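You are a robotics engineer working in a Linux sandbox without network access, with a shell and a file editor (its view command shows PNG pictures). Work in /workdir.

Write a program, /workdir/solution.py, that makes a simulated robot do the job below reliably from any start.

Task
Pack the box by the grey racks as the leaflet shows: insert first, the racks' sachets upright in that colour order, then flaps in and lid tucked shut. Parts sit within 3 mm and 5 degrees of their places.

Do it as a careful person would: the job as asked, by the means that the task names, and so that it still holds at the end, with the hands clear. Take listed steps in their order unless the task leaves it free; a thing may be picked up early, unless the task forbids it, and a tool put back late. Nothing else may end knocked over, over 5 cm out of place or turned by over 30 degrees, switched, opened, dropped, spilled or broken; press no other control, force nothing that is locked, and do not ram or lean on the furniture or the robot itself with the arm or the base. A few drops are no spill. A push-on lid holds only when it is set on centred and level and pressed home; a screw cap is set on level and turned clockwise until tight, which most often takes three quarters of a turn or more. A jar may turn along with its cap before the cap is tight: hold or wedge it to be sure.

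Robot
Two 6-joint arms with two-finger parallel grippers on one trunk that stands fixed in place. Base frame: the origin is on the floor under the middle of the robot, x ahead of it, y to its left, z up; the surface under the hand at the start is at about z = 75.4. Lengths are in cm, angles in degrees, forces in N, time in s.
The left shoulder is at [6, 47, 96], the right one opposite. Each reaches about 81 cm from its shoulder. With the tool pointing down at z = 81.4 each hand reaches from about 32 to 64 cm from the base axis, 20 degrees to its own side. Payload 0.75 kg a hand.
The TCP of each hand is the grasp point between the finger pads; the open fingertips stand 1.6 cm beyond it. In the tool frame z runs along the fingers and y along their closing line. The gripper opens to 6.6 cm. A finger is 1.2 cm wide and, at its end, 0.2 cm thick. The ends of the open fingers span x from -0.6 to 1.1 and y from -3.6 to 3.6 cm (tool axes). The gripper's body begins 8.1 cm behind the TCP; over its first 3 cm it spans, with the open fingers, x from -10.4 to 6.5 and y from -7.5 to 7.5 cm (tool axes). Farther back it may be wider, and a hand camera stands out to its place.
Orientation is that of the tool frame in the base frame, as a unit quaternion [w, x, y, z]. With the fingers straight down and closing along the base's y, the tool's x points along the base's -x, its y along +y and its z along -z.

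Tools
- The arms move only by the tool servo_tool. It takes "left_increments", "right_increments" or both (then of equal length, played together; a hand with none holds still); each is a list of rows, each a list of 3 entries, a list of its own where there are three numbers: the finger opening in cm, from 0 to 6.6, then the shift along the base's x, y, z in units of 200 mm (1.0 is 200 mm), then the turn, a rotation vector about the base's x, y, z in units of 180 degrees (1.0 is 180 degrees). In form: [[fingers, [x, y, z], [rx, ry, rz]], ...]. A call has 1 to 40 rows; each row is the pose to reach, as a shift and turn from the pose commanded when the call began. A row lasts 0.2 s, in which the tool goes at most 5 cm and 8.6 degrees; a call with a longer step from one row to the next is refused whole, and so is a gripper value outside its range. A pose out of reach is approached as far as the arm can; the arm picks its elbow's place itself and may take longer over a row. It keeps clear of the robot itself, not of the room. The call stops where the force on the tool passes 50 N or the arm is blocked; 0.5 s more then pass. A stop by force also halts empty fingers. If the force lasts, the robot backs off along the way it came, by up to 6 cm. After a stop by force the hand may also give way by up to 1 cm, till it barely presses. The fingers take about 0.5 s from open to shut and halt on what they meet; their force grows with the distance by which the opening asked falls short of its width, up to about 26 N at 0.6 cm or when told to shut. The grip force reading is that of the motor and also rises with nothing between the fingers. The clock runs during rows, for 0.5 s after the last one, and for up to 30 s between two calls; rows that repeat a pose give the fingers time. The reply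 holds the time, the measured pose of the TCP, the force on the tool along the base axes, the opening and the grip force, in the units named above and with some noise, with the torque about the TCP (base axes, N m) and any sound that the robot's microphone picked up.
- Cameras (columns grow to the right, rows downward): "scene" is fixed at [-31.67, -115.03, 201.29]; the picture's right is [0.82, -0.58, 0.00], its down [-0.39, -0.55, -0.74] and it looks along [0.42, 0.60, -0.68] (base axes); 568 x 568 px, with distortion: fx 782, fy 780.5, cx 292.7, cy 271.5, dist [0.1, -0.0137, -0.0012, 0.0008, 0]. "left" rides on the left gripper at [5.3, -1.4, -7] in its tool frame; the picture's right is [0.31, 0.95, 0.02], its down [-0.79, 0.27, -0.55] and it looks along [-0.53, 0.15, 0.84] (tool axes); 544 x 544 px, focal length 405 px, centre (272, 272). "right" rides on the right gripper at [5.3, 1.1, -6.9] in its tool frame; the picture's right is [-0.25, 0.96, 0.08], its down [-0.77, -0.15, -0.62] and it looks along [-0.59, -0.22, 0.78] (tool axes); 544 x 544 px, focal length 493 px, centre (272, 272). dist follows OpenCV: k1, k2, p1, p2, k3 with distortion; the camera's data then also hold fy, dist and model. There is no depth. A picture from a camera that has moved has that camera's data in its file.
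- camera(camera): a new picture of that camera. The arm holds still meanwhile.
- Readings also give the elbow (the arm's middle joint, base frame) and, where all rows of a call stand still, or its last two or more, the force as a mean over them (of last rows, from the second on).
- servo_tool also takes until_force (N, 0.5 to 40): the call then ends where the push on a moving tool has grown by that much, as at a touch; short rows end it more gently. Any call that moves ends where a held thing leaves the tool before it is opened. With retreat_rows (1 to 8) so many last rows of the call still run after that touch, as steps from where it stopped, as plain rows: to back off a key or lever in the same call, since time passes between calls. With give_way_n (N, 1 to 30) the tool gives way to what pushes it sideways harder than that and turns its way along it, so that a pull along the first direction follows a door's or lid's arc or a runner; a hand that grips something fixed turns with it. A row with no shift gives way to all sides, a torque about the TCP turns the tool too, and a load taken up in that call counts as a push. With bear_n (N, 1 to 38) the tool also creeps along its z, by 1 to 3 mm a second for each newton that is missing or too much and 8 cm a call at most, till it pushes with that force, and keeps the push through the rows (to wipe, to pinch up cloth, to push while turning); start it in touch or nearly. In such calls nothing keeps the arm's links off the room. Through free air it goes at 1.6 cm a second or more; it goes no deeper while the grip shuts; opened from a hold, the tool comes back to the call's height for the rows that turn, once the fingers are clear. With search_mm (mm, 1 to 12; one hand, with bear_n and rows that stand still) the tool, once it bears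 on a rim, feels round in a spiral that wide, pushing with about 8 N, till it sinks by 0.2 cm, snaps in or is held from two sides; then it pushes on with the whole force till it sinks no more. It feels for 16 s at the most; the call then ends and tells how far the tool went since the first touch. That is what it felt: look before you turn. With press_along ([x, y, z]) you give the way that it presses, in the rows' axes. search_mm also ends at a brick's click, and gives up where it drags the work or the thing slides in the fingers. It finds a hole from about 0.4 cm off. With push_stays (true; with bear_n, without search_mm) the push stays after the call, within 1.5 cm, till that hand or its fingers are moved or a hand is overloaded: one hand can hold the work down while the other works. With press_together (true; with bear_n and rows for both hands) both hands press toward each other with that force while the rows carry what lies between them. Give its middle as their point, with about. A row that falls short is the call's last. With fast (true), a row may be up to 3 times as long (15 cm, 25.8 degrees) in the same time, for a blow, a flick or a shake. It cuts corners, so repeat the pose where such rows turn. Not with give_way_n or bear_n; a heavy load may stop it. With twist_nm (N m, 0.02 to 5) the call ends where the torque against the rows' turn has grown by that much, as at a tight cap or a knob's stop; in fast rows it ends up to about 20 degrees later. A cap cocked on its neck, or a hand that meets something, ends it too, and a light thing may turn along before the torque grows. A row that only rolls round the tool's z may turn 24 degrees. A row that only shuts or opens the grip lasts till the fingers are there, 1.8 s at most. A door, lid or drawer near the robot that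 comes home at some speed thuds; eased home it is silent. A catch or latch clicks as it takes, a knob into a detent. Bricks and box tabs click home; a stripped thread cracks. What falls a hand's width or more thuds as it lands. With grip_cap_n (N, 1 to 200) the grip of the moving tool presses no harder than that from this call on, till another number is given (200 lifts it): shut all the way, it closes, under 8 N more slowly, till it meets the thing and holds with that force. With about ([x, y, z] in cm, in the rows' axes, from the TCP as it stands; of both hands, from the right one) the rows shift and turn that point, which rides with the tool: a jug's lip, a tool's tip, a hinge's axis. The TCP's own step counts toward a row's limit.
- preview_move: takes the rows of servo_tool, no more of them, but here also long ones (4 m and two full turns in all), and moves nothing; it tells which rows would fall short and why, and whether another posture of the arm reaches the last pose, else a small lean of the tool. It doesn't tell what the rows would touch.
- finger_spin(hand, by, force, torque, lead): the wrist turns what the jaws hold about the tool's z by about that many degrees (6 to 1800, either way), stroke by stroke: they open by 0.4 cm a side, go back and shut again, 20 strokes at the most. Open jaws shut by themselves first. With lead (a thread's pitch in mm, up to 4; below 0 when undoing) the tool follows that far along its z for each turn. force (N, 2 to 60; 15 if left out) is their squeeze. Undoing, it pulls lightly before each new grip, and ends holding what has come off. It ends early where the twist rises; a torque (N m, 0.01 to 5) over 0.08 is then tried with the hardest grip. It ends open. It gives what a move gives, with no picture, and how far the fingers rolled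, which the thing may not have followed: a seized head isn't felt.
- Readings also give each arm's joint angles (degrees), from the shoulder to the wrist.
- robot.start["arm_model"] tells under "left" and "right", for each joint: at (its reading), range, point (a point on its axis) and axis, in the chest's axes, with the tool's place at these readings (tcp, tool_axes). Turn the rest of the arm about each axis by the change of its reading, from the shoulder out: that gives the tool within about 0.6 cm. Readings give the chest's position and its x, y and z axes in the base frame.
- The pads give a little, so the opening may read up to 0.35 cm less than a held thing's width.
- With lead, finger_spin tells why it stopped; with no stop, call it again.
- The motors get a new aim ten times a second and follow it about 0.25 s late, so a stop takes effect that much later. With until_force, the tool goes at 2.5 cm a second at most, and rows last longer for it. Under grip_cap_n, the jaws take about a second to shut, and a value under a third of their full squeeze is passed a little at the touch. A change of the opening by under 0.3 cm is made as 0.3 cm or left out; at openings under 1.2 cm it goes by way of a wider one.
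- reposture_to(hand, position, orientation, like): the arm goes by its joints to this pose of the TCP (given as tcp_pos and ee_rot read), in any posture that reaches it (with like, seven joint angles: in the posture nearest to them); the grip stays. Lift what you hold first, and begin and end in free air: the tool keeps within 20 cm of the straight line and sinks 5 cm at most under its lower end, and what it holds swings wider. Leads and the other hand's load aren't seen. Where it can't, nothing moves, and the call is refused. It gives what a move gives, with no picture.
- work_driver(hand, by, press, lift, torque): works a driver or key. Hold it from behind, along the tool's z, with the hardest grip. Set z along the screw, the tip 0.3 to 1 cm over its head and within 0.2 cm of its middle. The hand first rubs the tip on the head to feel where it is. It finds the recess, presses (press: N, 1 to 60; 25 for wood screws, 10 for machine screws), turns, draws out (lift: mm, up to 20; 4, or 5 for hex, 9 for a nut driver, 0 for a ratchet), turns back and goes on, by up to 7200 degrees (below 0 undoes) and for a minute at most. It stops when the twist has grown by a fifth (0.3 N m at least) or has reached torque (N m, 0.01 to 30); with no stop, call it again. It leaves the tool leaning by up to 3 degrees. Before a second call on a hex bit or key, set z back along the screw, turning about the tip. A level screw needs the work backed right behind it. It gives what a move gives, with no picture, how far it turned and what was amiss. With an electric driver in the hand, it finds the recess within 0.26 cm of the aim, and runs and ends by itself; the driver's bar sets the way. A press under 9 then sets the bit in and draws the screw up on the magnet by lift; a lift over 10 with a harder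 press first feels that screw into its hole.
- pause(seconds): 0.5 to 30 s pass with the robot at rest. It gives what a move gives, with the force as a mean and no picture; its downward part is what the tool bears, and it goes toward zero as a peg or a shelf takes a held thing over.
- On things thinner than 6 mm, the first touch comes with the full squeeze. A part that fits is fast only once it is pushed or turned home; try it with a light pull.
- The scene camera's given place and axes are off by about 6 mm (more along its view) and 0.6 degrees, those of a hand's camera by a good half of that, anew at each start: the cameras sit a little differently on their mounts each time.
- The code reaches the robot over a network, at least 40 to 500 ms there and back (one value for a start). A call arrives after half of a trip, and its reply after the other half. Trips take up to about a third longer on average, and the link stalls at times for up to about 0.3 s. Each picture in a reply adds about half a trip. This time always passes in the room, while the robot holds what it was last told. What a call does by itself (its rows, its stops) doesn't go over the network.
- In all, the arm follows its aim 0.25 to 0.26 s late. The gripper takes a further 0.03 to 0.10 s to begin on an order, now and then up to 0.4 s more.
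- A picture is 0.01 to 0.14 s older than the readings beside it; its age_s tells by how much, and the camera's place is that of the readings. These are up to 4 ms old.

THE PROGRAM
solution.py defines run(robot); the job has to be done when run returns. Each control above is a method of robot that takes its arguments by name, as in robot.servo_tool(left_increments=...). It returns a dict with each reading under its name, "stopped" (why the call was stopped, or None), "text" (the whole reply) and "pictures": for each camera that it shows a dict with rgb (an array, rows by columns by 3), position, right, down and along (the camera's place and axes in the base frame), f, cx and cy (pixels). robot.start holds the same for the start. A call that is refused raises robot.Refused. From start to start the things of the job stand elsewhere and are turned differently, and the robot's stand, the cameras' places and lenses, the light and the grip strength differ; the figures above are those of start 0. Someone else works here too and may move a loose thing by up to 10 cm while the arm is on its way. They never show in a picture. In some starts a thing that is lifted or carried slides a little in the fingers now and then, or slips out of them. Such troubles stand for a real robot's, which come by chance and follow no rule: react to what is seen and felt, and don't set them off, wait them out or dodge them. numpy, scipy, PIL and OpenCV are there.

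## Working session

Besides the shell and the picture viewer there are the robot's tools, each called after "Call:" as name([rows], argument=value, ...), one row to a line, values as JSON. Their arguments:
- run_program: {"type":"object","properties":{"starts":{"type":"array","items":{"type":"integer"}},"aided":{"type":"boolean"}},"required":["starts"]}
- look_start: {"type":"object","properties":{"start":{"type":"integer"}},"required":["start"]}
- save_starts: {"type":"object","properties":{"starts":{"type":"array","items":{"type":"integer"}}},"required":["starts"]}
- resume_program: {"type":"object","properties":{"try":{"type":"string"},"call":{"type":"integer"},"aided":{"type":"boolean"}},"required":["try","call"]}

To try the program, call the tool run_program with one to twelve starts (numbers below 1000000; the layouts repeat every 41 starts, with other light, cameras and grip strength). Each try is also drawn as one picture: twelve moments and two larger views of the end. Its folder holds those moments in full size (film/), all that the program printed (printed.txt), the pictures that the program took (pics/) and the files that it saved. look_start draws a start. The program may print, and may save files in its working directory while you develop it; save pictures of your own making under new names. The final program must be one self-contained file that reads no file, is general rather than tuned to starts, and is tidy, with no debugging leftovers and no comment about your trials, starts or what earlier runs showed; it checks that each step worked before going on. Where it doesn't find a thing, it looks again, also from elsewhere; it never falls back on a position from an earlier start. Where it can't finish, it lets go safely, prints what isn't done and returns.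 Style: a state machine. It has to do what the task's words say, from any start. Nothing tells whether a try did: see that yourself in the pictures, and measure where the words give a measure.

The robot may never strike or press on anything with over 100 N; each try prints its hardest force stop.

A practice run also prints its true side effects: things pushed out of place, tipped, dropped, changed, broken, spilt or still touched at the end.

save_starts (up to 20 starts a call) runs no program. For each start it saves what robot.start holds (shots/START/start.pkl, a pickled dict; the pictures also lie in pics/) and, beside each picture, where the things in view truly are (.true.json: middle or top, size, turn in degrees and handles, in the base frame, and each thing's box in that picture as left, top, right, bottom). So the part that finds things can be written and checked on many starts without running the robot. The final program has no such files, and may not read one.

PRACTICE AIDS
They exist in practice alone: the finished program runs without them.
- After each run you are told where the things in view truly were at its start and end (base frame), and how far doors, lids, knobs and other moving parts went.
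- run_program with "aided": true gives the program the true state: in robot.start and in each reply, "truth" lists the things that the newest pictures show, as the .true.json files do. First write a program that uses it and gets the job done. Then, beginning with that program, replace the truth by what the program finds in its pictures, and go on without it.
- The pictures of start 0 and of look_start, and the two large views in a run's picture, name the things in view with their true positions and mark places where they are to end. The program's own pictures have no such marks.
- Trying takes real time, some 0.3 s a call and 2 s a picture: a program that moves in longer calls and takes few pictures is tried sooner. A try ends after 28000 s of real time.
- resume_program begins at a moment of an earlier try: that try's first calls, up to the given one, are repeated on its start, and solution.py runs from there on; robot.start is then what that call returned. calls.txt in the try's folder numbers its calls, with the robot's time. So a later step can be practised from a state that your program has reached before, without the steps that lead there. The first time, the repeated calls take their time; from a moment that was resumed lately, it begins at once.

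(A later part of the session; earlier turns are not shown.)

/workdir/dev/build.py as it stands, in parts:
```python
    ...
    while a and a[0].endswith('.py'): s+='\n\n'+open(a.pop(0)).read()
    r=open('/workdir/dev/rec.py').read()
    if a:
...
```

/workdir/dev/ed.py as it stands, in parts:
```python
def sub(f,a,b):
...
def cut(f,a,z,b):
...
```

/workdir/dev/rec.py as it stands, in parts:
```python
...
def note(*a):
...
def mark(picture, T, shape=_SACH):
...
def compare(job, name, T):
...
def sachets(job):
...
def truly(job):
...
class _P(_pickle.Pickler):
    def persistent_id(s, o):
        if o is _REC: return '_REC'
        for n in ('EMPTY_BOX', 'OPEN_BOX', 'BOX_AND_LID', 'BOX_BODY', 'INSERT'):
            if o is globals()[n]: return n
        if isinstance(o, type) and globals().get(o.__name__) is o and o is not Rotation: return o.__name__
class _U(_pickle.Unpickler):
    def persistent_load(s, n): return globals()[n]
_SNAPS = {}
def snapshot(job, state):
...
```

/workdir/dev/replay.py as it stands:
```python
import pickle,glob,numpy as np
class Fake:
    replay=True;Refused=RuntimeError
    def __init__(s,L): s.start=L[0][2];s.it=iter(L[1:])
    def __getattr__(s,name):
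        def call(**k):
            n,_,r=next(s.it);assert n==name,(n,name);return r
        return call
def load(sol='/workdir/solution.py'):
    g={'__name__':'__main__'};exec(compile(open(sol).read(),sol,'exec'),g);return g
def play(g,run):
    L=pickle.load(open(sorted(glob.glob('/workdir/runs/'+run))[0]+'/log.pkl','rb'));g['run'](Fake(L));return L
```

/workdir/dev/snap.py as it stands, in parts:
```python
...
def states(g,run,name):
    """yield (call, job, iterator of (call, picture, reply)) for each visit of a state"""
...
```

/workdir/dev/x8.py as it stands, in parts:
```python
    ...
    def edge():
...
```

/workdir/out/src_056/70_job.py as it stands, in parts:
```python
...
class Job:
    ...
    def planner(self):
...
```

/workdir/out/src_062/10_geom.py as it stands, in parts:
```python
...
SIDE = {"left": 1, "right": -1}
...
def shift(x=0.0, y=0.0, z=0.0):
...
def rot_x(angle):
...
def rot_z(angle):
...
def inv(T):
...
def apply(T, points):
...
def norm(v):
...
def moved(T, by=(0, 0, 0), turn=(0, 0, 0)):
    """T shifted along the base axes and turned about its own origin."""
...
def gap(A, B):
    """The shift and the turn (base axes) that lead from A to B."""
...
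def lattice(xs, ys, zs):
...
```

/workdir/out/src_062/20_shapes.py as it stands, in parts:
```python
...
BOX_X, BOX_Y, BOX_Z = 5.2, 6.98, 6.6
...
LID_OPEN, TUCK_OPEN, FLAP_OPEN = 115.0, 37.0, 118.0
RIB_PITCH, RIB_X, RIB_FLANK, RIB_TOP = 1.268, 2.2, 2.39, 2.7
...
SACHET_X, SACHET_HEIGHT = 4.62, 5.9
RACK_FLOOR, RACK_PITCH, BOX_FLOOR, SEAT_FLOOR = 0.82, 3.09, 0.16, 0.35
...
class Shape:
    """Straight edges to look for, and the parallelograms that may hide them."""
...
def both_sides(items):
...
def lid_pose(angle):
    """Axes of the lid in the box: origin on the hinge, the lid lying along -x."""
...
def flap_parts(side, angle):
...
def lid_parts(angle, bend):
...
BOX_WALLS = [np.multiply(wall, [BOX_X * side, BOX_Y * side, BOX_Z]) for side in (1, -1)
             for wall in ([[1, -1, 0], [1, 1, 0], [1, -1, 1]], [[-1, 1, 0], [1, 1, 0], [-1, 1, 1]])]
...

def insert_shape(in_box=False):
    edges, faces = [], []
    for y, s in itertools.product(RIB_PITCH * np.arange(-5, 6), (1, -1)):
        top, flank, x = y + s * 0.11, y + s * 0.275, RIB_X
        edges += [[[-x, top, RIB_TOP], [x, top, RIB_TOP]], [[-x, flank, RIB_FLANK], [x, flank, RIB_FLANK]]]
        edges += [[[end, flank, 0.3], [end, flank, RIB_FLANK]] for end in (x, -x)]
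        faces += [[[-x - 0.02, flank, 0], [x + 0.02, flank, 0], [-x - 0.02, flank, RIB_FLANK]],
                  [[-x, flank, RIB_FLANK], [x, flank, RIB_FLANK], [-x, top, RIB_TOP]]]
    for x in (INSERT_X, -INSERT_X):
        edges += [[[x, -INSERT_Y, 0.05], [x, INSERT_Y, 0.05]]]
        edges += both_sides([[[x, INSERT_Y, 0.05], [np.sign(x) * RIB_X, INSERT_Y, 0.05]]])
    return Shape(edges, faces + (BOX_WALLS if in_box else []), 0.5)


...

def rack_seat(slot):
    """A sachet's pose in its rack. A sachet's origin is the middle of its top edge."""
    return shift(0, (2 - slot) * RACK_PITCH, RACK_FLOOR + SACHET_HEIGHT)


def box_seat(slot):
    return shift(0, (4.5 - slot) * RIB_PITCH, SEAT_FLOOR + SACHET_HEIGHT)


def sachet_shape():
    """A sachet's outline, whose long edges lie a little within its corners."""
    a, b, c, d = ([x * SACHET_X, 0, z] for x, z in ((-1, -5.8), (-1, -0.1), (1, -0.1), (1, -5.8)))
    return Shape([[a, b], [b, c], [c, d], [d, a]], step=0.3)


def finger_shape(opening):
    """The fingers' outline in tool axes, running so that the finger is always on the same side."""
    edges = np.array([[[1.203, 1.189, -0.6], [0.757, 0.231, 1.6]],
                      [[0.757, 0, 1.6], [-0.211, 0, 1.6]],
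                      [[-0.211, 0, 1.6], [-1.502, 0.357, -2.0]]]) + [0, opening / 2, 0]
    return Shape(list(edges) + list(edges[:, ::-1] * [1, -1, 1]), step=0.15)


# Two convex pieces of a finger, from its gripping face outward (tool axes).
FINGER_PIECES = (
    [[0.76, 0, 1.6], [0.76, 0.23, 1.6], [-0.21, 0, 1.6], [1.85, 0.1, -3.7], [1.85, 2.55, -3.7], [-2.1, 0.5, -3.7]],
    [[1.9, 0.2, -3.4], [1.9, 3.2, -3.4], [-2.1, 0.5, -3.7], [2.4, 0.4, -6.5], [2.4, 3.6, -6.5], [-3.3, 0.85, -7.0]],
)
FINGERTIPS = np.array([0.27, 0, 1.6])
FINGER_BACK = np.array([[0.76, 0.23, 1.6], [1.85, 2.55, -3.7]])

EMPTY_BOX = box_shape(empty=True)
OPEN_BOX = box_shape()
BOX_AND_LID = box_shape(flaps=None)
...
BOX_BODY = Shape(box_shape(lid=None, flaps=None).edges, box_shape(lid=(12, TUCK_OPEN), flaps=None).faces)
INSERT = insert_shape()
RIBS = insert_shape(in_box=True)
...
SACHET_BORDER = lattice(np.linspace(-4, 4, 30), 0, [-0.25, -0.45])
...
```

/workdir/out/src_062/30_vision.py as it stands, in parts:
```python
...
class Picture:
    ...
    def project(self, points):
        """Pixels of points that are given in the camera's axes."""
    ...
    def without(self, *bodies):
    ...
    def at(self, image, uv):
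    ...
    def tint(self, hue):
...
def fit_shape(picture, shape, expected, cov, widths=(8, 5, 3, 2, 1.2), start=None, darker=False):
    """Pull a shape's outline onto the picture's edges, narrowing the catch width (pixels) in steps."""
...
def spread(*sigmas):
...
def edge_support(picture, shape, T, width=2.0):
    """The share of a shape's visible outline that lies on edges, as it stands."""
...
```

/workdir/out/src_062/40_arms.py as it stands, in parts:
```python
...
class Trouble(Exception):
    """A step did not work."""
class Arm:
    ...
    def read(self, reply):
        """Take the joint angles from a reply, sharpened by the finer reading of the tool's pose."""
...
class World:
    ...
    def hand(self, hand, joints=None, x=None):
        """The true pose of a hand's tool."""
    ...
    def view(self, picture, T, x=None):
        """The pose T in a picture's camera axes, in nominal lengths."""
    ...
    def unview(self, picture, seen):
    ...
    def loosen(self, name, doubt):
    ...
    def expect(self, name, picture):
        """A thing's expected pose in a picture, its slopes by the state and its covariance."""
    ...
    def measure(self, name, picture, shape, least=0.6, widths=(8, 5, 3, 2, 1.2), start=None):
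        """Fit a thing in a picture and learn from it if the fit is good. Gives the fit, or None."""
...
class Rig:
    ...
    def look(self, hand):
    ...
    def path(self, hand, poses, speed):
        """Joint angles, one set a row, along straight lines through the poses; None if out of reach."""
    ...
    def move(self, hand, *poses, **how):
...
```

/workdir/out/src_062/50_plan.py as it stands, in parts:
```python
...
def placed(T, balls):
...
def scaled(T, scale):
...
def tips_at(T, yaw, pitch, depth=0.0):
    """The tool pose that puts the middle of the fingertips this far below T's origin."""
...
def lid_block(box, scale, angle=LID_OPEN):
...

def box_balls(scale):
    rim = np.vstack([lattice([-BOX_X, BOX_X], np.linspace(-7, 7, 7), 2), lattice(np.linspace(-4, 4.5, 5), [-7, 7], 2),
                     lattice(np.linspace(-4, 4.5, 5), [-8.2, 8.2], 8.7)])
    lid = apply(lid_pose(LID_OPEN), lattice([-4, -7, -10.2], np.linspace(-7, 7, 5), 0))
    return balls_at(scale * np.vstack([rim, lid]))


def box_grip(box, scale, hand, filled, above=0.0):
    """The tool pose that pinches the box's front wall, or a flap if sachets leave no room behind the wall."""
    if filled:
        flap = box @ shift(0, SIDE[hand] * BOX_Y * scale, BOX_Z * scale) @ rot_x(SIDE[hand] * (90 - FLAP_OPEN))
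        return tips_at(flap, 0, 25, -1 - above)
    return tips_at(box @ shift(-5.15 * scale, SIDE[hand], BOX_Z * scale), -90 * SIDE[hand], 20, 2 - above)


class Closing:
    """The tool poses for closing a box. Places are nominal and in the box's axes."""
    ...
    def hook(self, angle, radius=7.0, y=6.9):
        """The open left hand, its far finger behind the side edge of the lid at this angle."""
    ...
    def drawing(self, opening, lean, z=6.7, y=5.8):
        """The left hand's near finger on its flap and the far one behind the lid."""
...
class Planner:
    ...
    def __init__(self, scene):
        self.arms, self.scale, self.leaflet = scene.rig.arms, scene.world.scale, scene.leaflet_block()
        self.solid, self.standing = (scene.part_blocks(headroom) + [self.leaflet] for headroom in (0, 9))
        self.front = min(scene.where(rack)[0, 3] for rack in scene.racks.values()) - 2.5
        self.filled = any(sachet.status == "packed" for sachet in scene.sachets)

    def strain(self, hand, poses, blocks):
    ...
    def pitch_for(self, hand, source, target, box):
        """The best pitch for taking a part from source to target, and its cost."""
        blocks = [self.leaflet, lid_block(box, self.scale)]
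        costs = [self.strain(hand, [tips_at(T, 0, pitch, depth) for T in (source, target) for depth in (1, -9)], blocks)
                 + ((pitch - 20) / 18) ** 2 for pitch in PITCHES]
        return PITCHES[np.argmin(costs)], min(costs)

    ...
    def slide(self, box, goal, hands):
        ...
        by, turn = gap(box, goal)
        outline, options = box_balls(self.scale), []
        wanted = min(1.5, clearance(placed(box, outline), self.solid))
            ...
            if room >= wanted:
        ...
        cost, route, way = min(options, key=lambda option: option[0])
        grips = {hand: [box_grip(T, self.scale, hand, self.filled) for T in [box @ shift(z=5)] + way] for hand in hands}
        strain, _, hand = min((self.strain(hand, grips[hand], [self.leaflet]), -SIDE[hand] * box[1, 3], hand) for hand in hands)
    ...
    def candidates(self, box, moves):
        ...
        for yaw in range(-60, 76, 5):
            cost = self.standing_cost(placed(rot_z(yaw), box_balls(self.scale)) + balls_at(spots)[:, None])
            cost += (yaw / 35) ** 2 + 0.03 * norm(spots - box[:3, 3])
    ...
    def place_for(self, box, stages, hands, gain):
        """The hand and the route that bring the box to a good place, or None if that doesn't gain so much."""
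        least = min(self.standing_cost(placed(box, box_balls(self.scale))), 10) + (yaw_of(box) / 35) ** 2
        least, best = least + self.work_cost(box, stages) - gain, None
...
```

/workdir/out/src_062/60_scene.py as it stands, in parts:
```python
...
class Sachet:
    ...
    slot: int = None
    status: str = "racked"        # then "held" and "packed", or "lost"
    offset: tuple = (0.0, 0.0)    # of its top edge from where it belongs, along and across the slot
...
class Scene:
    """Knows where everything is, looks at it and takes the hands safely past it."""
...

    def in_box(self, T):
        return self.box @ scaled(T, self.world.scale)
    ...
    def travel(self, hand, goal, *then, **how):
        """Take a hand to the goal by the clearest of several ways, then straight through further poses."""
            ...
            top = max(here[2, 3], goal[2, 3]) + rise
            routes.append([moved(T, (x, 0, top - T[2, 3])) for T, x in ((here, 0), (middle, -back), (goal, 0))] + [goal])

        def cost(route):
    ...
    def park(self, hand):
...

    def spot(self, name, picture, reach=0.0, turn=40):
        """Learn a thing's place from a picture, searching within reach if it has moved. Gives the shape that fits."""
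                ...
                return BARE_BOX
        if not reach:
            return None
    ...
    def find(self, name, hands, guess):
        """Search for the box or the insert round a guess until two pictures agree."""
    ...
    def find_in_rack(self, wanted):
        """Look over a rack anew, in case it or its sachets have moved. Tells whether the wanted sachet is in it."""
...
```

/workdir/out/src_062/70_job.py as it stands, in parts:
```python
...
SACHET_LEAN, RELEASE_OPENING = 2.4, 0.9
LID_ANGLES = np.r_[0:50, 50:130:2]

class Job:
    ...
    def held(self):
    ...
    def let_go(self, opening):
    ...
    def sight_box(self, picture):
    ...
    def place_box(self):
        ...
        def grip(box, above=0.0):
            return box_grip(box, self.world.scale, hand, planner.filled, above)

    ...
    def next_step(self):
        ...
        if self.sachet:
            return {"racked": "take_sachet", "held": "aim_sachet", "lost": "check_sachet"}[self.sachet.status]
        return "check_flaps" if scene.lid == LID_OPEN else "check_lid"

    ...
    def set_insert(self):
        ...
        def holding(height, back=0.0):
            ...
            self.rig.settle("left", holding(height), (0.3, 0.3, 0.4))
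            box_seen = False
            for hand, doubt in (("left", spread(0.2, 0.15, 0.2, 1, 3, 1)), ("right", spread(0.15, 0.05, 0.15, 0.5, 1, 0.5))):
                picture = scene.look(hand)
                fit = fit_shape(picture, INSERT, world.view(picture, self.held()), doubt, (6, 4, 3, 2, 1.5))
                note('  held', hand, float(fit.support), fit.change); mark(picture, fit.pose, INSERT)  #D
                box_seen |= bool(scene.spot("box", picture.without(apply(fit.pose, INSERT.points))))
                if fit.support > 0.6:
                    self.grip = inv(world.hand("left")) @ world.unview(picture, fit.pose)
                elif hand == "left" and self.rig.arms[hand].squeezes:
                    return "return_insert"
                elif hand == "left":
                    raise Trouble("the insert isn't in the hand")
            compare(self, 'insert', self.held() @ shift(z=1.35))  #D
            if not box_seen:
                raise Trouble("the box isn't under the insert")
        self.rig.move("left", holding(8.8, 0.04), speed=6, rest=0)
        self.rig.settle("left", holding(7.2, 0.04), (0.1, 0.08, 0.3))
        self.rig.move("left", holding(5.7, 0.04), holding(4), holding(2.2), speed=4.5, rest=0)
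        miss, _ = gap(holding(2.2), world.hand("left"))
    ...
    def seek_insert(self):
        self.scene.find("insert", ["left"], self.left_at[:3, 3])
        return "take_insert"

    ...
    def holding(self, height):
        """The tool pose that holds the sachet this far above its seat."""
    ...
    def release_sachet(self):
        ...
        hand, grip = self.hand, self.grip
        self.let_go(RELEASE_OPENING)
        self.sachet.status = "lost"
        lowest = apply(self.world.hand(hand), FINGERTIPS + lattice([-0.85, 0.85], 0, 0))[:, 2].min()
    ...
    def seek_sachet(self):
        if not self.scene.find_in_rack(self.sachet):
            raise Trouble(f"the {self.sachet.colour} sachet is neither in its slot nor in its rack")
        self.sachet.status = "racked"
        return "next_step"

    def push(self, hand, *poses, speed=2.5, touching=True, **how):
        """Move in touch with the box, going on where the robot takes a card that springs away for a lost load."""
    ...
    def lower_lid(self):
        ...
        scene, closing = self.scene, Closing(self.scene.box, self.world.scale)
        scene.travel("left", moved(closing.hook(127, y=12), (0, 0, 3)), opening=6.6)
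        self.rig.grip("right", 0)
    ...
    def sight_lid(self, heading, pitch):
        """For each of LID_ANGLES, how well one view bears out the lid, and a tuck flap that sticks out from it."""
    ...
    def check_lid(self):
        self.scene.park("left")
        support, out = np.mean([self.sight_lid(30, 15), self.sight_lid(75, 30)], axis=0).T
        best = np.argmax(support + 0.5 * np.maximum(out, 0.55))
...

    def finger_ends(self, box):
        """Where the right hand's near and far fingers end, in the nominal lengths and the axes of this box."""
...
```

```bash
cd /workdir && cat > dev/an50.py <<'E'
import sys,os
from snap import *
g=load(); globals().update({k:g[k] for k in 'Shape lattice apply box_seat SACHET_BORDER flap_parts lid_parts edge_support fit_shape BOX_WALLS OPEN_BOX TUCK_OPEN box_shape'.split()})
A=np.r_[0:50,50:152:2]
for d in sorted(glob.glob('/workdir/runs/06[0-2]*')):
    run=os.path.basename(d)
    for c,job,pics in states(g,run,'check_lid'):
        V=[];S=[];O=[]
        for i,p,r in pics:
            job.world.loosen('box',.4)
            try: job.sight_box(p)
            except g['Trouble']: continue
            box=job.world.view(p,job.scene.box)
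            v=[]
            for s in job.scene.sachets[2:8]:
                uv=p.project(apply(box@box_seat(s.slot),lattice(np.linspace(0,4,12),0,[-.3,-.5])));v.append(np.mean(p.at(p.tint(s.hue),uv)))
            V.append(np.mean(v))
            S.append([edge_support(p,Shape(lid_parts(a,TUCK_OPEN)[0][:3]),box) for a in A])
            O.append([edge_support(p,Shape(lid_parts(a,TUCK_OPEN)[0][3:]),box) for a in A])
        t=[t['now'] for t in r.get('truth',[]) if t['name'].endswith('box lid')]
        if not S: continue
        S=np.mean(S,0);O=np.mean(O,0);k=A>=50
        print(run[-3:],c,t,np.array(V),'low',A[~k][S[~k].argmax()],'%.2f'%S[~k].max(),'high',A[k][S[k].argmax()],'%.2f'%S[k].max())
E
cd dev && time python3 an50.py | sort -t'[' -k2 -n | awk '{printf "%s%s", $0, (NR%2?"  ||  ":"\n")}'
```

```text
205 469 [-0.0] [0. 0.] low 0 0.73 high 130 0.25  ||  207 540 [-0.0] [0. 0.] low 0 0.76 high 70 0.32
209 558 [-0.0] [0.   0.01] low 0 0.75 high 142 0.25  ||  210 580 [-0.0] [0.   0.03] low 0 0.70 high 50 0.22
211 708 [0.0] [0. 0.] low 0 0.74 high 70 0.28  ||  212 473 [-0.0] [0. 0.] low 0 0.73 high 50 0.24
213 599 [-0.0] [0.   0.01] low 0 0.64 high 120 0.38  ||  213 607 [-0.0] [0.   0.01] low 0 0.65 high 124 0.36
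214 475 [-0.0] [0. 0.] low 0 0.76 high 78 0.32  ||  216 501 [-0.0] [0. 0.] low 0 0.74 high 68 0.20
217 492 [-0.0] [0.01 0.01] low 0 0.63 high 50 0.25  ||  217 500 [-0.0] [0. 0.] low 0 0.75 high 50 0.26
220 480 [-0.0] [0. 0.] low 0 0.75 high 76 0.19  ||  220 488 [-0.0] [0. 0.] low 0 0.77 high 76 0.19
221 455 [-0.0] [0. 0.] low 0 0.77 high 148 0.29  ||  221 463 [-0.0] [0. 0.] low 0 0.77 high 150 0.29
222 450 [-0.0] [0. 0.] low 0 0.75 high 106 0.20  ||  222 458 [-0.0] [0. 0.] low 0 0.74 high 106 0.22
223 471 [-0.0] [0.   0.02] low 0 0.76 high 150 0.23  ||  223 479 [-0.0] [0.   0.02] low 0 0.76 high 90 0.24
224 470 [-0.0] [0. 0.] low 0 0.66 high 52 0.26  ||  224 478 [-0.0] [0. 0.] low 0 0.74 high 52 0.28
225 458 [-0.0] [0. 0.] low 0 0.75 high 146 0.25  ||  225 466 [-0.0] [0. 0.] low 0 0.75 high 148 0.25
227 454 [-0.0] [0. 0.] low 0 0.74 high 108 0.29  ||  227 462 [-0.0] [0. 0.] low 0 0.74 high 112 0.28
228 464 [-0.0] [0. 0.] low 0 0.54 high 72 0.24  ||  228 475 [-0.0] [0. 0.] low 0 0.72 high 70 0.23
228 483 [-0.0] [0. 0.] low 0 0.71 high 74 0.22  ||  229 516 [-0.0] [0. 0.] low 0 0.65 high 102 0.31
229 524 [-0.0] [0. 0.] low 0 0.74 high 98 0.28  ||  230 455 [-0.0] [0. 0.] low 0 0.69 high 78 0.25
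230 463 [-0.0] [0. 0.] low 0 0.76 high 76 0.26  ||  231 461 [-0.0] [0. 0.] low 0 0.74 high 118 0.28
231 469 [-0.0] [0. 0.] low 0 0.76 high 118 0.30  ||  232 504 [-0.0] [0. 0.] low 0 0.75 high 106 0.23
232 512 [-0.0] [0. 0.] low 0 0.68 high 108 0.23  ||  234 466 [-0.0] [0. 0.] low 0 0.74 high 62 0.18
234 474 [-0.0] [0. 0.] low 0 0.75 high 58 0.18  ||  236 460 [-0.0] [0.   0.01] low 0 0.75 high 52 0.26
236 468 [-0.0] [0. 0.] low 0 0.75 high 110 0.28  ||  237 444 [-0.0] [0. 0.] low 0 0.76 high 74 0.23
237 452 [-0.0] [0. 0.] low 0 0.76 high 76 0.28  ||  238 498 [-0.0] [0. 0.] low 0 0.75 high 78 0.20
238 506 [-0.0] [0. 0.] low 0 0.76 high 76 0.20  ||  240 454 [-0.0] [0. 0.] low 0 0.76 high 130 0.26
240 462 [-0.0] [0. 0.] low 0 0.76 high 146 0.27  ||  212 465 [0.3] [0. 0.] low 0 0.61 high 50 0.24
210 572 [0.4] [0.   0.03] low 0 0.70 high 138 0.24  ||  205 461 [0.8] [0. 0.] low 0 0.72 high 128 0.26
208 588 [1.0] [0. 0.] low 0 0.72 high 150 0.19  ||  207 532 [1.5] [0. 0.] low 1 0.77 high 74 0.29
216 493 [2.0] [0. 0.] low 1 0.73 high 50 0.18  ||  206 533 [2.1] [0. 0.] low 0 0.68 high 72 0.19
214 467 [3.0] [0.01 0.  ] low 2 0.74 high 78 0.30  ||  206 525 [4.7] [0.01 0.  ] low 1 0.65 high 80 0.20
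219 483 [4.8] [0.04 0.  ] low 3 0.68 high 146 0.19  ||  219 443 [4.9] [0.01 0.  ] low 4 0.75 high 148 0.21
219 467 [5.0] [0.06 0.  ] low 6 0.67 high 138 0.23  ||  219 475 [5.0] [0.05 0.  ] low 5 0.68 high 150 0.17
219 491 [5.0] [0.05 0.  ] low 5 0.69 high 116 0.21  ||  219 451 [5.1] [0.04 0.  ] low 5 0.76 high 50 0.19
219 459 [5.1] [0.04 0.  ] low 5 0.76 high 140 0.17  ||  211 700 [5.2] [0.02 0.  ] low 5 0.77 high 70 0.26
209 550 [5.3] [0.04 0.01] low 5 0.76 high 142 0.24  ||  208 566 [7.9] [0.04 0.  ] low 7 0.67 high 50 0.21
208 544 [8.0] [0. 0.] low 7 0.69 high 50 0.21  ||  208 500 [13.0] [0.02 0.02] low 12 0.72 high 50 0.23
232 476 [14.0] [0.04 0.02] low 13 0.73 high 98 0.21  ||  208 479 [14.3] [0.   0.03] low 14 0.72 high 50 0.23
232 454 [14.4] [0.04 0.02] low 14 0.73 high 96 0.21  ||  208 522 [18.2] [0.   0.03] low 18 0.64 high 50 0.27
213 567 [18.3] [0.02 0.05] low 18 0.74 high 100 0.30  ||  229 477 [18.9] [0.02 0.02] low 18 0.48 high 128 0.27
229 488 [18.9] [0.   0.02] low 18 0.62 high 92 0.31  ||  212 439 [22.0] [0.   0.04] low 22 0.70 high 108 0.28
211 673 [22.1] [0.   0.03] low 22 0.75 high 70 0.29  ||  208 458 [22.8] [0.   0.02] low 22 0.73 high 54 0.18
227 428 [23.0] [0.   0.02] low 23 0.69 high 114 0.27  ||  205 434 [23.7] [0.01 0.03] low 23 0.69 high 126 0.25
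236 432 [24.1] [0.   0.03] low 24 0.71 high 106 0.25  ||  207 508 [24.9] [0.   0.03] low 24 0.72 high 70 0.30
210 510 [25.0] [0.05 0.01] low 25 0.67 high 50 0.26  ||  210 544 [25.1] [0.04 0.05] low 25 0.65 high 50 0.24
240 423 [25.1] [0.01 0.02] low 25 0.72 high 116 0.29  ||  213 541 [25.4] [0.02 0.05] low 25 0.74 high 50 0.29
237 416 [25.4] [0.   0.05] low 25 0.74 high 72 0.24  ||  224 442 [25.6] [0.   0.03] low 25 0.74 high 52 0.25
231 434 [25.9] [0.   0.04] low 27 0.58 high 116 0.32  ||  206 497 [26.6] [0.01 0.04] low 26 0.66 high 68 0.19
216 467 [27.3] [0.   0.02] low 27 0.68 high 68 0.19  ||  217 466 [27.4] [0.01 0.11] low 27 0.75 high 50 0.27
222 424 [27.7] [0.   0.09] low 27 0.73 high 150 0.21  ||  232 418 [28.1] [0.02 0.04] low 28 0.65 high 102 0.27
220 450 [28.2] [0.   0.09] low 28 0.70 high 50 0.22  ||  228 420 [28.2] [0.03 0.08] low 27 0.62 high 72 0.25
229 420 [28.3] [0.   0.07] low 28 0.68 high 92 0.33  ||  234 440 [28.4] [0.   0.05] low 28 0.72 high 58 0.19
238 471 [28.5] [0.   0.11] low 28 0.72 high 82 0.20  ||  219 417 [29.0] [0.02 0.06] low 29 0.68 high 144 0.20
223 437 [29.6] [0.02 0.1 ] low 29 0.67 high 150 0.25  ||  230 431 [29.6] [0.   0.02] low 29 0.71 high 86 0.25
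217 424 [29.7] [0.01 0.25] low 29 0.73 high 150 0.23  ||  218 499 [29.8] [0.01 0.2 ] low 30 0.71 high 112 0.26
210 486 [31.2] [0.01 0.27] low 31 0.70 high 58 0.24  ||  221 427 [31.4] [0.01 0.26] low 31 0.74 high 150 0.21
209 526 [32.1] [0.03 0.38] low 31 0.70 high 150 0.23  ||  225 432 [33.8] [0.05 0.1 ] low 34 0.68 high 148 0.24
214 435 [34.2] [0.   0.21] low 34 0.72 high 78 0.31  ||  233 433 [133.5] [0.48 0.64] low 0 0.59 high 134 0.69
233 441 [133.5] [0.47 0.64] low 0 0.60 high 134 0.70  ||  
real	0m39.224s
user	0m35.229s
sys	0m2.263s
```

```bash
cd /workdir && python3 - <<'E'
import glob,re,numpy as np
for d in sorted(glob.glob('/workdir/runs/06[0-2]*')):
    st=None;o=[]
    for l in open(d+'/notes.txt'):
        m=re.search(r'== (\w+)',l)
        if m: st=m.group(1);continue
        m=re.search(r'measure box (\w+) (\S+)( \d+)?',l)
        if m and st=='set_insert': o.append(m.group(1)[0]+m.group(2).lstrip('0')+(m.group(3) or '').replace(' ','/'))
        if 'TIGHT' in l: o.append(st+':'+l.split()[-1])
    print(d[-3:],*o)
E
```

```text
205 r.90/339 l.89/40 r.88/223 l.91/12 r.87/155
206 r.90/363 set_insert:4.09 l.83/64 r.86/187 l.83/38 r.86/147
207 r.88/395 l.81/43 r.84/208 l.87/13 r.82/165
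208 r.86/382 l.88/39 r.84/277 lFAIL lFAIL r.83/234
209 r.90/288 l.79/23 r.88/201 lFAIL lFAIL r.86/157
210 r.87/383 set_insert:9.51 l.79/43 r.86/308 lFAIL lFAIL r.85/244 tuck_lid:48.14 tuck_lid:5.05
211 r.90/377 l.84/40 r.88/199 l.83/17 r.88/161
212 r.88/381 l.84/67 r.86/203 l.86/43 r.84/157
213 r.90/370 l.86/44 r.88/229 l.78/12 r.87/156 r.90/368 l.84/43 r.88/226 lFAIL lFAIL r.87/153
214 r.86/394 l.86/38 r.82/214 l.87/21 r.81/172
215 take_insert:29.04 r.89/291 set_insert:10.64 lFAIL lFAIL r.74/194 lFAIL lFAIL r.69/156
216 r.87/377 l.83/46 r.85/237 l.85/21 r.84/163
217 r.88/329 l.85/64 r.85/215 l.82/42 r.83/153
218 r.88/315 l.79/63 r.85/197 l.85/41 r.84/160 tuck_lid:4.20
219 take_insert:3.90 r.88/360 l.82/40 r.87/244 lFAIL lFAIL r.84/170
220 take_insert:4.25 r.88/394 l.89/64 r.86/219 l.87/37 r.85/192
221 r.88/365 l.90/67 r.87/241 l.87/57 r.84/162
222 take_insert:10.55 r.90/386 set_insert:21.23 l.79/56 r.74/198 l.81/36 r.74/182
223 r.90/383 l.82/68 r.88/241 l.77/42 r.86/167
224 r.89/369 set_insert:3.52 l.89/64 r.89/205 l.82/37 r.87/185
225 take_insert:9.04 r.83/347 lFAIL lFAIL r.73/232 lFAIL lFAIL r.62/161
226 r.90/373 l.88/67 r.88/213 l.76/56 r.87/185
227 r.85/376 l.86/42 r.84/215 lFAIL lFAIL r.81/167
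228 r.89/377 l.85/63 r.86/213 l.86/41 r.84/169
229 r.91/391 l.85/45 r.89/247 l.87/18 r.88/178
230 r.89/388 l.79/68 r.88/209 l.85/40 r.84/168
231 r.89/331 l.90/64 r.87/218 l.85/64 r.86/149
232 r.89/372 l.87/66 r.88/209 l.83/43 r.87/162
233 r.88/402 set_insert:14.89 l.65/53 rFAIL rFAIL l.60/29 rFAIL rFAIL
234 r.88/343 l.87/69 r.87/224 l.84/35 r.87/158
235 r.89/336
236 r.89/375 l.81/50 r.86/204 l.80/20 r.86/162
237 r.91/390 l.80/43 r.88/217 l.83/13 r.89/166
238 r.87/362 l.82/65 r.85/242 l.84/39 r.84/173
239 r.89/375 l.86/39 r.88/278 lFAIL lFAIL r.86/201
240 r.88/331 l.82/67 r.87/218 l.79/41 r.85/153
```

```bash
cd /workdir && cat dev/ed.py && grep -n "shapes\[\|shapes =\|LID_OPEN\|FLAP_OPEN\|scene.lid\|self.lid\|BARE_BOX\|BOX_BODY\|OPEN_BOX\|EMPTY_BOX" src/*.py | cut -c1-170; cat dev/fake.py dev/plantest.py
```

```text
def sub(f,a,b):
    f=_f(f);s=open(f).read();assert s.count(a)==1,(f,a,s.count(a));open(f,'w').write(s.replace(a,b))
def cut(f,a,z,b):
    f=_f(f);s=open(f).read();assert s.count(a)==1,(f,a,s.count(a));i=s.index(a);j=s.index(z,i) if z else len(s);open(f,'w').write(s[:i]+b+s[j:])
def _f(f):
    import glob;return glob.glob('/workdir/src/%d_*.py'%f)[0] if isinstance(f,int) else '/workdir/'+f
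src/20_shapes.py:9:LID_OPEN, TUCK_OPEN, FLAP_OPEN = 115.0, 37.0, 118.0
src/20_shapes.py:82:def box_shape(empty=False, lid=(LID_OPEN, TUCK_OPEN), flaps=(FLAP_OPEN, FLAP_OPEN)):
src/20_shapes.py:155:EMPTY_BOX = box_shape(empty=True)
src/20_shapes.py:156:OPEN_BOX = box_shape()
src/20_shapes.py:158:BARE_BOX = box_shape(lid=None, flaps=None)
src/20_shapes.py:159:BOX_BODY = Shape(box_shape(lid=None, flaps=None).edges, box_shape(lid=(12, TUCK_OPEN), flaps=None).faces)
src/50_plan.py:68:def lid_block(box, scale, angle=LID_OPEN):
src/50_plan.py:75:    lid = apply(lid_pose(LID_OPEN), lattice([-4, -7, -10.2], np.linspace(-7, 7, 5), 0))
src/50_plan.py:82:        flap = box @ shift(0, SIDE[hand] * BOX_Y * scale, BOX_Z * scale) @ rot_x(SIDE[hand] * (90 - FLAP_OPEN))
src/60_scene.py:37:        self.shapes = {"box": EMPTY_BOX, "insert": INSERT}
src/60_scene.py:38:        self.lid = LID_OPEN
src/60_scene.py:88:                       lid_block(self.box, scale, self.lid)]
src/60_scene.py:158:        world, shape = self.world, self.shapes[name]
src/60_scene.py:162:            if self.lid == LID_OPEN and world.measure(name, picture, BARE_BOX, 0.74):
src/60_scene.py:163:                return BARE_BOX
src/60_scene.py:202:                    picture.cover(apply(self.world.view(picture, self.box), BARE_BOX.points))
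src/70_job.py:129:        return "check_flaps" if scene.lid == LID_OPEN else "check_lid"
src/70_job.py:223:        scene.shapes["box"] = OPEN_BOX
src/70_job.py:472:        if scene.shapes["box"] is OPEN_BOX:
src/70_job.py:489:        scene.shapes["box"] = BOX_AND_LID
src/70_job.py:504:        scene.shapes["box"], scene.lid = BOX_BODY, 70
src/70_job.py:514:        scene.lid = 30
src/70_job.py:537:        lid = self.scene.lid = LID_ANGLES[best]
src/70_job.py:655:        return "place_box" if scene.shapes["box"] in (EMPTY_BOX, OPEN_BOX) else "next_step"
exec(open('/workdir/dev/lib.py').read())
from multiprocessing import Pool
import time
def fakejob(s,worst=True):
    T=truth(s);S=T['sachets']
    if len(S)<10: return None
    st=start(s);b=T['box'];k=b['size'][0]/14;z=b['centre'][2]-3.3*k;rng=np.random.default_rng(s)
    B=pose((0,0,b['yaw']+90),b['centre'][:2]+[z]);I=pose((0,0,wrap(T['insert']['yaw']+90+20,180)-20),T['insert']['centre'][:2]+[z])
    class F: start=st;Refused=RuntimeError
    J=Job(F());W=J.world;Sc=J.scene;W.x[:2]=z,k;W.put('box',B,.1);W.put('insert',I,.1);Sc.known|={'box','insert'};R=[]
    for h,g,slots in zip(HANDS,(S[:5],S[5:]),((9,8,6,4,2),(0,1,3,5,7)) if worst else ((0,2,4,6,8),(1,3,5,7,9))):
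        c=np.array([t['centre'] for t in g]);d=np.median(-np.diff(c,axis=0),0);Rk=pose((0,0,np.degrees(np.arctan2(-d[0],d[1]))),[*c.mean(0)[:2],z]);R.append(Rk)
        Sc.sachets+=[Sachet(h,0,Rk@shift(p[0],p[1],6.7*k),0,slot=int(n)) for p,n in zip(apply(inv(Rk),c),rng.permutation(slots))]
    Sc.sachets.sort(key=lambda s:s.slot)
    lf=T.get('leaflet') or (survey(s)[2]['leaflet'] if s in SURVEYED else None)
    Lf,kl=(pose((0,0,lf['yaw']+90),lf['centre'][:2]+[z])@shift(-lf['size'][1]/2),lf['size'][0]/42.4) if lf else (shift(*(R[1][:3,3]+[9,-11,0])),1)
    leaf=block(Lf@rot_y(15),[0,-21.2*kl,0],[4,21.2*kl,30.6*kl]);Sc.leaflet=True;Sc.leaflet_block=lambda:leaf
    Sc.racks=dict(zip(HANDS,R));Sc.where=lambda T,h=0:T
    for h,a in J.rig.arms.items():
        raw=st['pictures'][h];a.mount=inv(a.reading)@pose(Rotation.from_matrix(np.column_stack([raw['right'],raw['down'],raw['along']])).as_rotvec(degrees=True),raw['position']);a.joints=J.rig.path(h,[shift(27,SIDE[h]*21,106)@pointing(0,-8)],16)[-1]
    return J
exec(open('/workdir/dev/fake.py').read())
def one(s):
    J=fakejob(s)
    if not J: return
    Sc=J.scene;out='%d (%.0f %.0f %.0f)'%(s,*Sc.box[:2,3],yaw_of(Sc.box));odd=False
    for stage in range(3):
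        P=Planner(Sc);B=Sc.box;r=P.place_for(B,J.stages(),HANDS,6 if stage else 1)
        if r: J.world.put('box',r[1][-1],.1);G=Sc.box;sl=P.slide(B,G,HANDS)[2];out+=' %s>(%.0f %.0f %.0f) room%.1f way%.1f sl%.0f'%(r[0][0],*G[:2,3],yaw_of(G),clearance(placed(G,box_balls(P.scale)),P.standing),min(clearance(placed(T,box_balls(P.scale)),P.solid) for T in along([B]+r[1])),sl);odd|=stage>0 or sl>1
        G=Sc.box;st=J.stages()
        c=max(P.pitch_for(h,a,G@t,G)[1] for h,a,t in st[0]) if st else P.work_cost(G,[]);out+=' %s%.1f'%('ISC'[stage],c);odd|=c>2.5
        Sc.known.discard('insert')
        if stage==1:
            for sa in Sc.sachets: sa.status='packed'
    return out*bool(odd)
print(*filter(None,Pool(2).map(one,list(map(int,sys.argv[1:])) or range(40))),sep='\n')
```

```bash
cd /workdir && python3 - <<'E'
import glob,pickle,numpy as np,os
n=0
for d in sorted(glob.glob('runs/*')):
    if not os.path.exists(d+'/notes.txt'): continue
    N=open(d+'/notes.txt').read()
    if 'held thing' not in N: continue
    st=''
    for l in N.split('\n'):
        if '== ' in l: st=l
        if 'STOPPED' in l and 'held thing' in l and not any(w in st for w in('lid','flap')): print(d,st,l[:70])
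for d,cs in (('053_start90',(62,63)),('059_start94',(315,316)),('062_start237',(123,124))):
    L=pickle.load(open('runs/'+d+'/log.pkl','rb'))
    for c in cs:
        n,k,r=L[c];h='left' if 'left_increments' in k else 'right';p=np.array(r[h+'_tcp_pos'])
        t=min((t for t in r['truth'] if t['name'].endswith(('sachet','insert'))),key=lambda t:np.linalg.norm((t['centre']-p)[:2]))
        print(d,c,len(k[h+'_increments']),p,r[h+'_gripper_width'],r[h+'_grip_force'],t['name'],t['centre'],t.get('tilt'),r.get('heard'))
E
du -sh runs; df -h /workdir | tail -1
```

```text
runs/016_start25 [5 611s] == x [14 620s] STOPPED stopped in row 4 (left hand): the held thing left th
runs/018_start25 [0 0s] == x [21 590s] STOPPED stopped in row 5 (left hand): the held thing left th
runs/043_start0 [35 55s] == place_box [43 69s] STOPPED stopped in row 8 (left hand): the held thing left the
runs/043_start10 [39 75s] == place_box [46 91s] STOPPED stopped in row 2 (left hand): the held thing left the
runs/053_start90 [51 94s] == take_insert [63 115s] STOPPED stopped in row 6 (left hand): the held thing left th
runs/059_start94 [305 543s] == take_sachet 6 right [316 565s] STOPPED stopped in row 3 (right hand): the held thing left 
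runs/062_start235 [66 122s] == set_insert [69 130s] STOPPED stopped in row 11 (left hand): the held thing left t
runs/062_start237 [114 202s] == take_sachet 1 right [124 223s] STOPPED stopped in row 4 (right hand): the held thing left 
053_start90 62 3 [49.69 19.62 78.81] 5.67 7.6 slotted insert [49.3, 19.0, 76.6] 0 None
053_start90 63 9 [49.75 19.52 85.63] 2.6 0.0 slotted insert [49.2, 18.8, 76.6] 0 None
059_start94 315 4 [44.49 -7.37 84.45] 0.22 9.1 berry sachet [45.1, -6.8, 81.7] None None
059_start94 316 3 [44.41 -7.37 91.68] 0.0 0.2 berry sachet [44.4, -9.6, 78.9] None None
062_start237 123 3 [ 48.26 -21.67  81.02] 0.25 8.1 grape sachet [48.5, -22.9, 78.1] None None
062_start237 124 4 [ 48.13 -21.57  83.46] 0.02 0.2 grape sachet [48.5, -22.9, 78.1] None None
14G	runs
/dev/vda        252G   16G   66G  20% /
```

```bash
cd /workdir && cat > /tmp/e1.py <<'E'
exec(open('/workdir/dev/ed.py').read())
# shapes
cut(20,'def box_shape(','def insert_shape','''def box_seat(slot):
    """A sachet's pose in the box. A sachet's origin is the middle of its top edge."""
    return shift(0, (4.5 - slot) * RIB_PITCH, SEAT_FLOOR + SACHET_HEIGHT)


def hinged_parts(lid, *flaps):
    return [lid_parts(lid, TUCK_OPEN)] + [flap_parts(side, angle) for side, angle in zip((1, -1), flaps)]


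def box_shape(parts=(), empty=False, sachets=0):
    """The box with these hinged parts and so many sachets in it."""
    x, y, z = BOX_X, BOX_Y, BOX_Z
    edges = [[[-5.12, -y, z], [-5.12, y, z]], [[x, -y, 6.7], [x, y, 6.7]], [[-x, -y, 0], [-x, y, 0]]]
    edges += both_sides([[[-x, y, 6.55], [x, y, 6.55]], [[-x, y, 0], [-5.12, y, z]], [[x, y, 0], [x, y, z]],
                         [[-x, y + 0.08, 0.05], [x, y + 0.08, 0.05]]])
    if empty:
        edges += [[[x, -y, 0.1], [x, y, 0.1]]] + both_sides([[[-x, y - 0.08, 0.15], [x, y - 0.08, 0.15]]])
    sachet = [[-SACHET_X, 0, 0], [SACHET_X, 0, 0], [-SACHET_X, 0, -SACHET_HEIGHT]]
    faces = BOX_WALLS + [apply(box_seat(slot), sachet) for slot in range(sachets)]
    for more_edges, more_faces in parts:
        edges += more_edges
        faces += more_faces
    return Shape(edges, faces)


''')
cut(20,'def rack_seat','def sachet_shape','''def rack_seat(slot):
    return shift(0, (2 - slot) * RACK_PITCH, RACK_FLOOR + SACHET_HEIGHT)


''')
cut(20,'EMPTY_BOX =','INSERT = insert','''OPEN_ANGLES = np.arange(100, 152, 2)
OPEN_PARTS = list(zip(*([Shape(edges, BOX_WALLS) for edges, _ in hinged_parts(a, a, a)] for a in OPEN_ANGLES)))
BARE_BOX = box_shape()
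COVERED_BOX = box_shape([([], lid_parts(12, TUCK_OPEN)[1])])
''')
# planning
sub(50,'def lid_block(box, scale, angle=LID_OPEN):','def lid_block(box, scale, angle):')
sub(50,'def box_balls(scale):','def box_balls(scale, lid_angle):')
sub(50,'lid_pose(LID_OPEN), lattice','lid_pose(lid_angle), lattice')
sub(50,'''def box_grip(box, scale, hand, filled, above=0.0):
    """The tool pose that pinches the box's front wall, or a flap if sachets leave no room behind the wall."""
    if filled:
        flap = box @ shift(0, SIDE[hand] * BOX_Y * scale, BOX_Z * scale) @ rot_x(SIDE[hand] * (90 - FLAP_OPEN))
        return tips_at(flap, 0, 25, -1 - above)
    return tips_at(box @ shift(-5.15 * scale, SIDE[hand], BOX_Z * scale), -90 * SIDE[hand], 20, 2 - above)


''','')
sub(50,'''        self.filled = any(sachet.status == "packed" for sachet in scene.sachets)
''','''        self.angles, self.filled = scene.angles, scene.filled()
        self.outline = box_balls(self.scale, self.angles["lid"])

    def box_grip(self, box, hand, above=0.0):
        """The tool pose that pinches the box's front wall, or a flap if sachets leave no room behind the wall."""
        side = SIDE[hand]
        if self.filled:
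            flap = scaled(shift(0, side * BOX_Y, BOX_Z), self.scale) @ rot_x(side * (90 - self.angles[hand]))
            return tips_at(box @ flap, 0, 25, -1 - above)
        return tips_at(box @ scaled(shift(-5.15, side, BOX_Z), self.scale), -90 * side, 20, 2 - above)
''')
sub(50,'lid_block(box, self.scale)]','lid_block(box, self.scale, self.angles["lid"])]')
sub(50,'outline, options = box_balls(self.scale), []','outline, options = self.outline, []')
sub(50,'[box_grip(T, self.scale, hand, self.filled) for','[self.box_grip(T, hand) for')
sub(50,'placed(rot_z(yaw), box_balls(self.scale))','placed(rot_z(yaw), self.outline)')
sub(50,'placed(box, box_balls(self.scale))','placed(box, self.outline)')
# scene
sub(60,'''# then "held" and "packed", or "lost"''','''# then "held", "set" and "packed", or "lost"''')
sub(60,'''        self.shapes = {"box": EMPTY_BOX, "insert": INSERT}
        self.lid = LID_OPEN
''','''        self.stage = "empty"    # of the box; then "open", "folded" and "lowered"
        self.angles = {"lid": LID_OPEN, "left": FLAP_OPEN, "right": FLAP_OPEN}
        self.evidence = {part: 0.5 * np.exp(-np.square(OPEN_ANGLES - angle) / 8) for part, angle in self.angles.items()}
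''')
sub(60,'''    def in_box(self, T):''','''    def filled(self):
        return sum(sachet.status in ("set", "packed") for sachet in self.sachets)

    def shape(self, name):
        if name == "insert":
            return INSERT
        if self.stage == "lowered":
            return COVERED_BOX
        parts = hinged_parts(*self.angles.values())
        return box_shape(parts[:1] if self.stage == "folded" else parts, self.stage == "empty", self.filled())

    def in_box(self, T):''')
sub(60,'lid_block(self.box, scale, self.lid)','lid_block(self.box, scale, self.angles["lid"])')
sub(60,'''            routes.append([moved(T, (x, 0, top - T[2, 3])) for T, x in ((here, 0), (middle, -back), (goal, 0))] + [goal])
''','''            first, half, last = (moved(T, (0, 0, top - T[2, 3])) for T in (here, middle, goal))
            near = min(here[0, 3], goal[0, 3]) - back / 2
            routes += [[first, moved(half, (-back, 0, 0)), last, goal],
                       [first, *(moved(T, (near - T[0, 3], 0, 0)) for T in (first, half, last)), last, goal]]
''')
cut(60,'    def spot(self','        if not reach:','''    def follow_hinges(self, picture):
        """Follow the angles of the open lid and flaps over the last few pictures: once pushed, they stay bent back."""
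        expected, _, cov = self.world.expect("box", picture)
        fit = fit_shape(picture, self.shape("box"), expected, cov)
        for (part, evidence), outlines in zip(self.evidence.items(), OPEN_PARTS):
            supports = [edge_support(picture, outline, fit.pose) for outline in outlines]
            if fit.support > 0.55 and supports[evidence.argmax()]:
                evidence[:] = 0.7 * evidence + supports
            if abs(OPEN_ANGLES[evidence.argmax()] - self.angles[part]) > 3:
                self.angles[part] = OPEN_ANGLES[evidence.argmax()]
                if part == 'lid' or self.stage != 'folded': note('  HINGE', part, self.angles[part])  #D

    def spot(self, name, picture, reach=0.0, turn=40):
        """Learn a thing's place from a picture, searching within reach if it has moved. Gives the shape that fits."""
        world, known_box = self.world, name == "box" and name in self.known
        if known_box and self.stage != "lowered":
            self.follow_hinges(picture)
        shape = self.shape(name)
        if known_box and world.measure(name, picture, shape, 0.74 if reach else 0.6):
            return shape
        if known_box and self.stage != "lowered" and world.measure(name, picture, BARE_BOX, 0.74):
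            return BARE_BOX
''')
# job
sub(70,'LID_ANGLES = np.r_[0:50, 50:130:2]','LID_ANGLES = np.r_[0:50, 50:152:2]')
sub(70,'return box_grip(box, self.world.scale, hand, planner.filled, above)','return planner.box_grip(box, hand, above)')
sub(70,'''            return {"racked": "take_sachet", "held": "aim_sachet", "lost": "check_sachet"}[self.sachet.status]
        return "check_flaps" if scene.lid == LID_OPEN else "check_lid"''','''            return SACHET_STEPS[self.sachet.status]
        return "check_lid" if scene.stage == "lowered" else "check_flaps"''')
sub(70,'LID_ANGLES = np','''SACHET_STEPS = {"racked": "take_sachet", "held": "aim_sachet", "set": "check_sachet", "lost": "seek_sachet"}
LID_ANGLES = np''')
cut(70,'            box_seen = False','        self.rig.move("left", holding(8.8','''            for hand, doubt in (("left", spread(0.2, 0.15, 0.2, 1, 3, 1)), ("right", spread(0.15, 0.05, 0.15, 0.5, 1, 0.5))):
                picture = scene.look(hand)
                fit = fit_shape(picture, INSERT, world.view(picture, self.held()), doubt, (6, 4, 3, 2, 1.5))
                note('  held', hand, float(fit.support), fit.change); mark(picture, fit.pose, INSERT)  #D
                rest = picture.without(apply(fit.pose, INSERT.points))
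                if hand == "left":
                    scene.spot("box", rest)
                else:
                    self.sight_box(rest)
                if fit.support > 0.6:
                    self.grip = inv(world.hand("left")) @ world.unview(picture, fit.pose)
                elif hand == "left" and self.rig.arms[hand].squeezes:
                    return "return_insert"
                elif hand == "left":
                    raise Trouble("the insert isn't in the hand")
            compare(self, 'insert', self.held() @ shift(z=1.35))  #D
''')
sub(70,'''        scene.shapes["box"] = OPEN_BOX
''','''        scene.stage = "open"
''')
sub(70,'''        self.scene.find("insert", ["left"], self.left_at[:3, 3])
        return "take_insert"''','''        """Look for a lost insert all along the way that it was carried."""
        self.scene.stage = "empty"
        part = (0.3, 0.8, -0.2)[(self.visits["seek_insert", None] - 1) % 3]
        self.scene.find("insert", ["left"], self.taken_at[:3, 3] + part * gap(self.taken_at, self.left_at)[0])
        return "place_box"''')
sub(70,'''        self.let_go(RELEASE_OPENING)
        self.sachet.status = "lost"''','''        self.let_go(RELEASE_OPENING)
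        self.sachet.status = "set"''')
sub(70,'''        if not self.scene.find_in_rack(self.sachet):
            raise Trouble(f"the {self.sachet.colour} sachet is neither in its slot nor in its rack")
        self.sachet.status = "racked"
        return "next_step"''','''        """A lost sachet that isn't back in its rack may have dropped into its slot."""
        self.sachet.status = "racked" if self.scene.find_in_rack(self.sachet) else "set"
        return "next_step"''')
sub(70,'if scene.shapes["box"] is OPEN_BOX:','if scene.stage == "open":')
sub(70,'scene.shapes["box"] = BOX_AND_LID','scene.stage = "folded"')
sub(70,'''        scene.travel("left", moved(closing.hook(127, y=12), (0, 0, 3)), opening=6.6)''','''        behind = max(scene.angles["lid"], LID_OPEN) + 12
        scene.travel("left", moved(closing.hook(behind, y=12), (0, 0, 3)), opening=6.6)''')
sub(70,'''        scene.shapes["box"], scene.lid = BOX_BODY, 70
        self.push("left", closing.hook(127), closing.hook(100), closing.hook(82, 6.5), closing.drawing(6.6, 27, 8.6), speed=6)''','''        scene.stage, scene.angles["lid"] = "lowered", 70
        self.push("left", *map(closing.hook, (behind, 127, 100)), closing.hook(82, 6.5), closing.drawing(6.6, 27, 8.6), speed=6)''')
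sub(70,'scene.lid = 30','scene.angles["lid"] = 30')
cut(70,'        self.scene.park("left")\n        support, out','    def finger_ends','''        """Measure the lid's angle. The rim of an open box looks much like a shut lid, so a wide angle counts for more."""
        scene = self.scene
        scene.park("left")
        support, out = np.mean([self.sight_lid(30, 15), self.sight_lid(75, 30)], axis=0).T
        best = np.argmax(support + 0.5 * np.maximum(out, 0.55) + 0.12 * (LID_ANGLES > 50))
        note('  lid', LID_ANGLES[best], float(support[best]), 'out', float(out[best])); truly(self); sachets(self)  #D
        if support[best] < 0.47:
            raise Trouble("the lid can't be made out")
        lid = scene.angles["lid"] = LID_ANGLES[best]
        if lid > 12 or out[best] > 0.62:
            return "lower_lid" if lid > 50 else "tuck_lid"
        return "press_lid" if lid > 1 or not self.visits["press_lid", None] else "finish"

''')
sub(70,'if scene.shapes["box"] in (EMPTY_BOX, OPEN_BOX) else','if scene.stage in ("empty", "open") else')
sub('dev/rec.py',"""        for n in ('EMPTY_BOX', 'OPEN_BOX', 'BOX_AND_LID', 'BOX_BODY', 'INSERT'):
            if o is globals()[n]: return n
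""","")
sub('dev/rec.py',"""    def persistent_load(s, n): return globals()[n]
""","""    def persistent_load(s, n): return globals().get(n, n)
    def load(s):
        job = super().load(); sc = job.scene
        if hasattr(sc, 'shapes'):
            new = Scene(job.rig); sc.evidence = new.evidence; sc.angles = dict(new.angles, lid=sc.lid)
            sc.stage = {'EMPTY_BOX': 'empty', 'OPEN_BOX': 'open', 'BOX_AND_LID': 'folded', 'BOX_BODY': 'lowered'}[sc.shapes['box']]; del sc.shapes
            for x in sc.sachets: x.status = x.status.replace('lost', 'set')
        return job
""")
sub('dev/plantest.py','placed(G,box_balls(P.scale))','placed(G,P.outline)')
sub('dev/plantest.py','placed(T,box_balls(P.scale))','placed(T,P.outline)')
E
python3 /tmp/e1.py && python3 dev/build.py && python3 dev/lint.py; cat dev/replay.py; cat dev/build.py
```

```text
[(2082, 134)] 2178
import pickle,glob,numpy as np
class Fake:
    replay=True;Refused=RuntimeError
    def __init__(s,L): s.start=L[0][2];s.it=iter(L[1:])
    def __getattr__(s,name):
        def call(**k):
            n,_,r=next(s.it);assert n==name,(n,name);return r
        return call
def load(sol='/workdir/solution.py'):
    g={'__name__':'__main__'};exec(compile(open(sol).read(),sol,'exec'),g);return g
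def play(g,run):
    L=pickle.load(open(sorted(glob.glob('/workdir/runs/'+run))[0]+'/log.pkl','rb'));g['run'](Fake(L));return L
# build.py [final] | [extra.py ...] [resume RUN CALL [STATE]]
import sys,glob,pickle,zlib,base64
a=sys.argv[1:];s=''.join(open(f).read() for f in sorted(glob.glob('/workdir/src/*.py')))
if a[:1]==['final']: s=''.join(l for l in s.splitlines(True) if not l.rstrip().endswith('#D'))
else:
    while a and a[0].endswith('.py'): s+='\n\n'+open(a.pop(0)).read()
    r=open('/workdir/dev/rec.py').read()
    if a:
        st,b=pickle.load(open(glob.glob('/workdir/runs/'+a[1]+'*')[0]+'/snaps.pkl','rb'))[int(a[2])]
        r=r.replace('_RESUME = None','_RESUME = (%r, %r)'%((a[3:]+[st])[0],base64.b64encode(zlib.compress(b))))
    s+=r
compile(s,'solution.py','exec');open('/workdir/solution.py','w').write(s)
```

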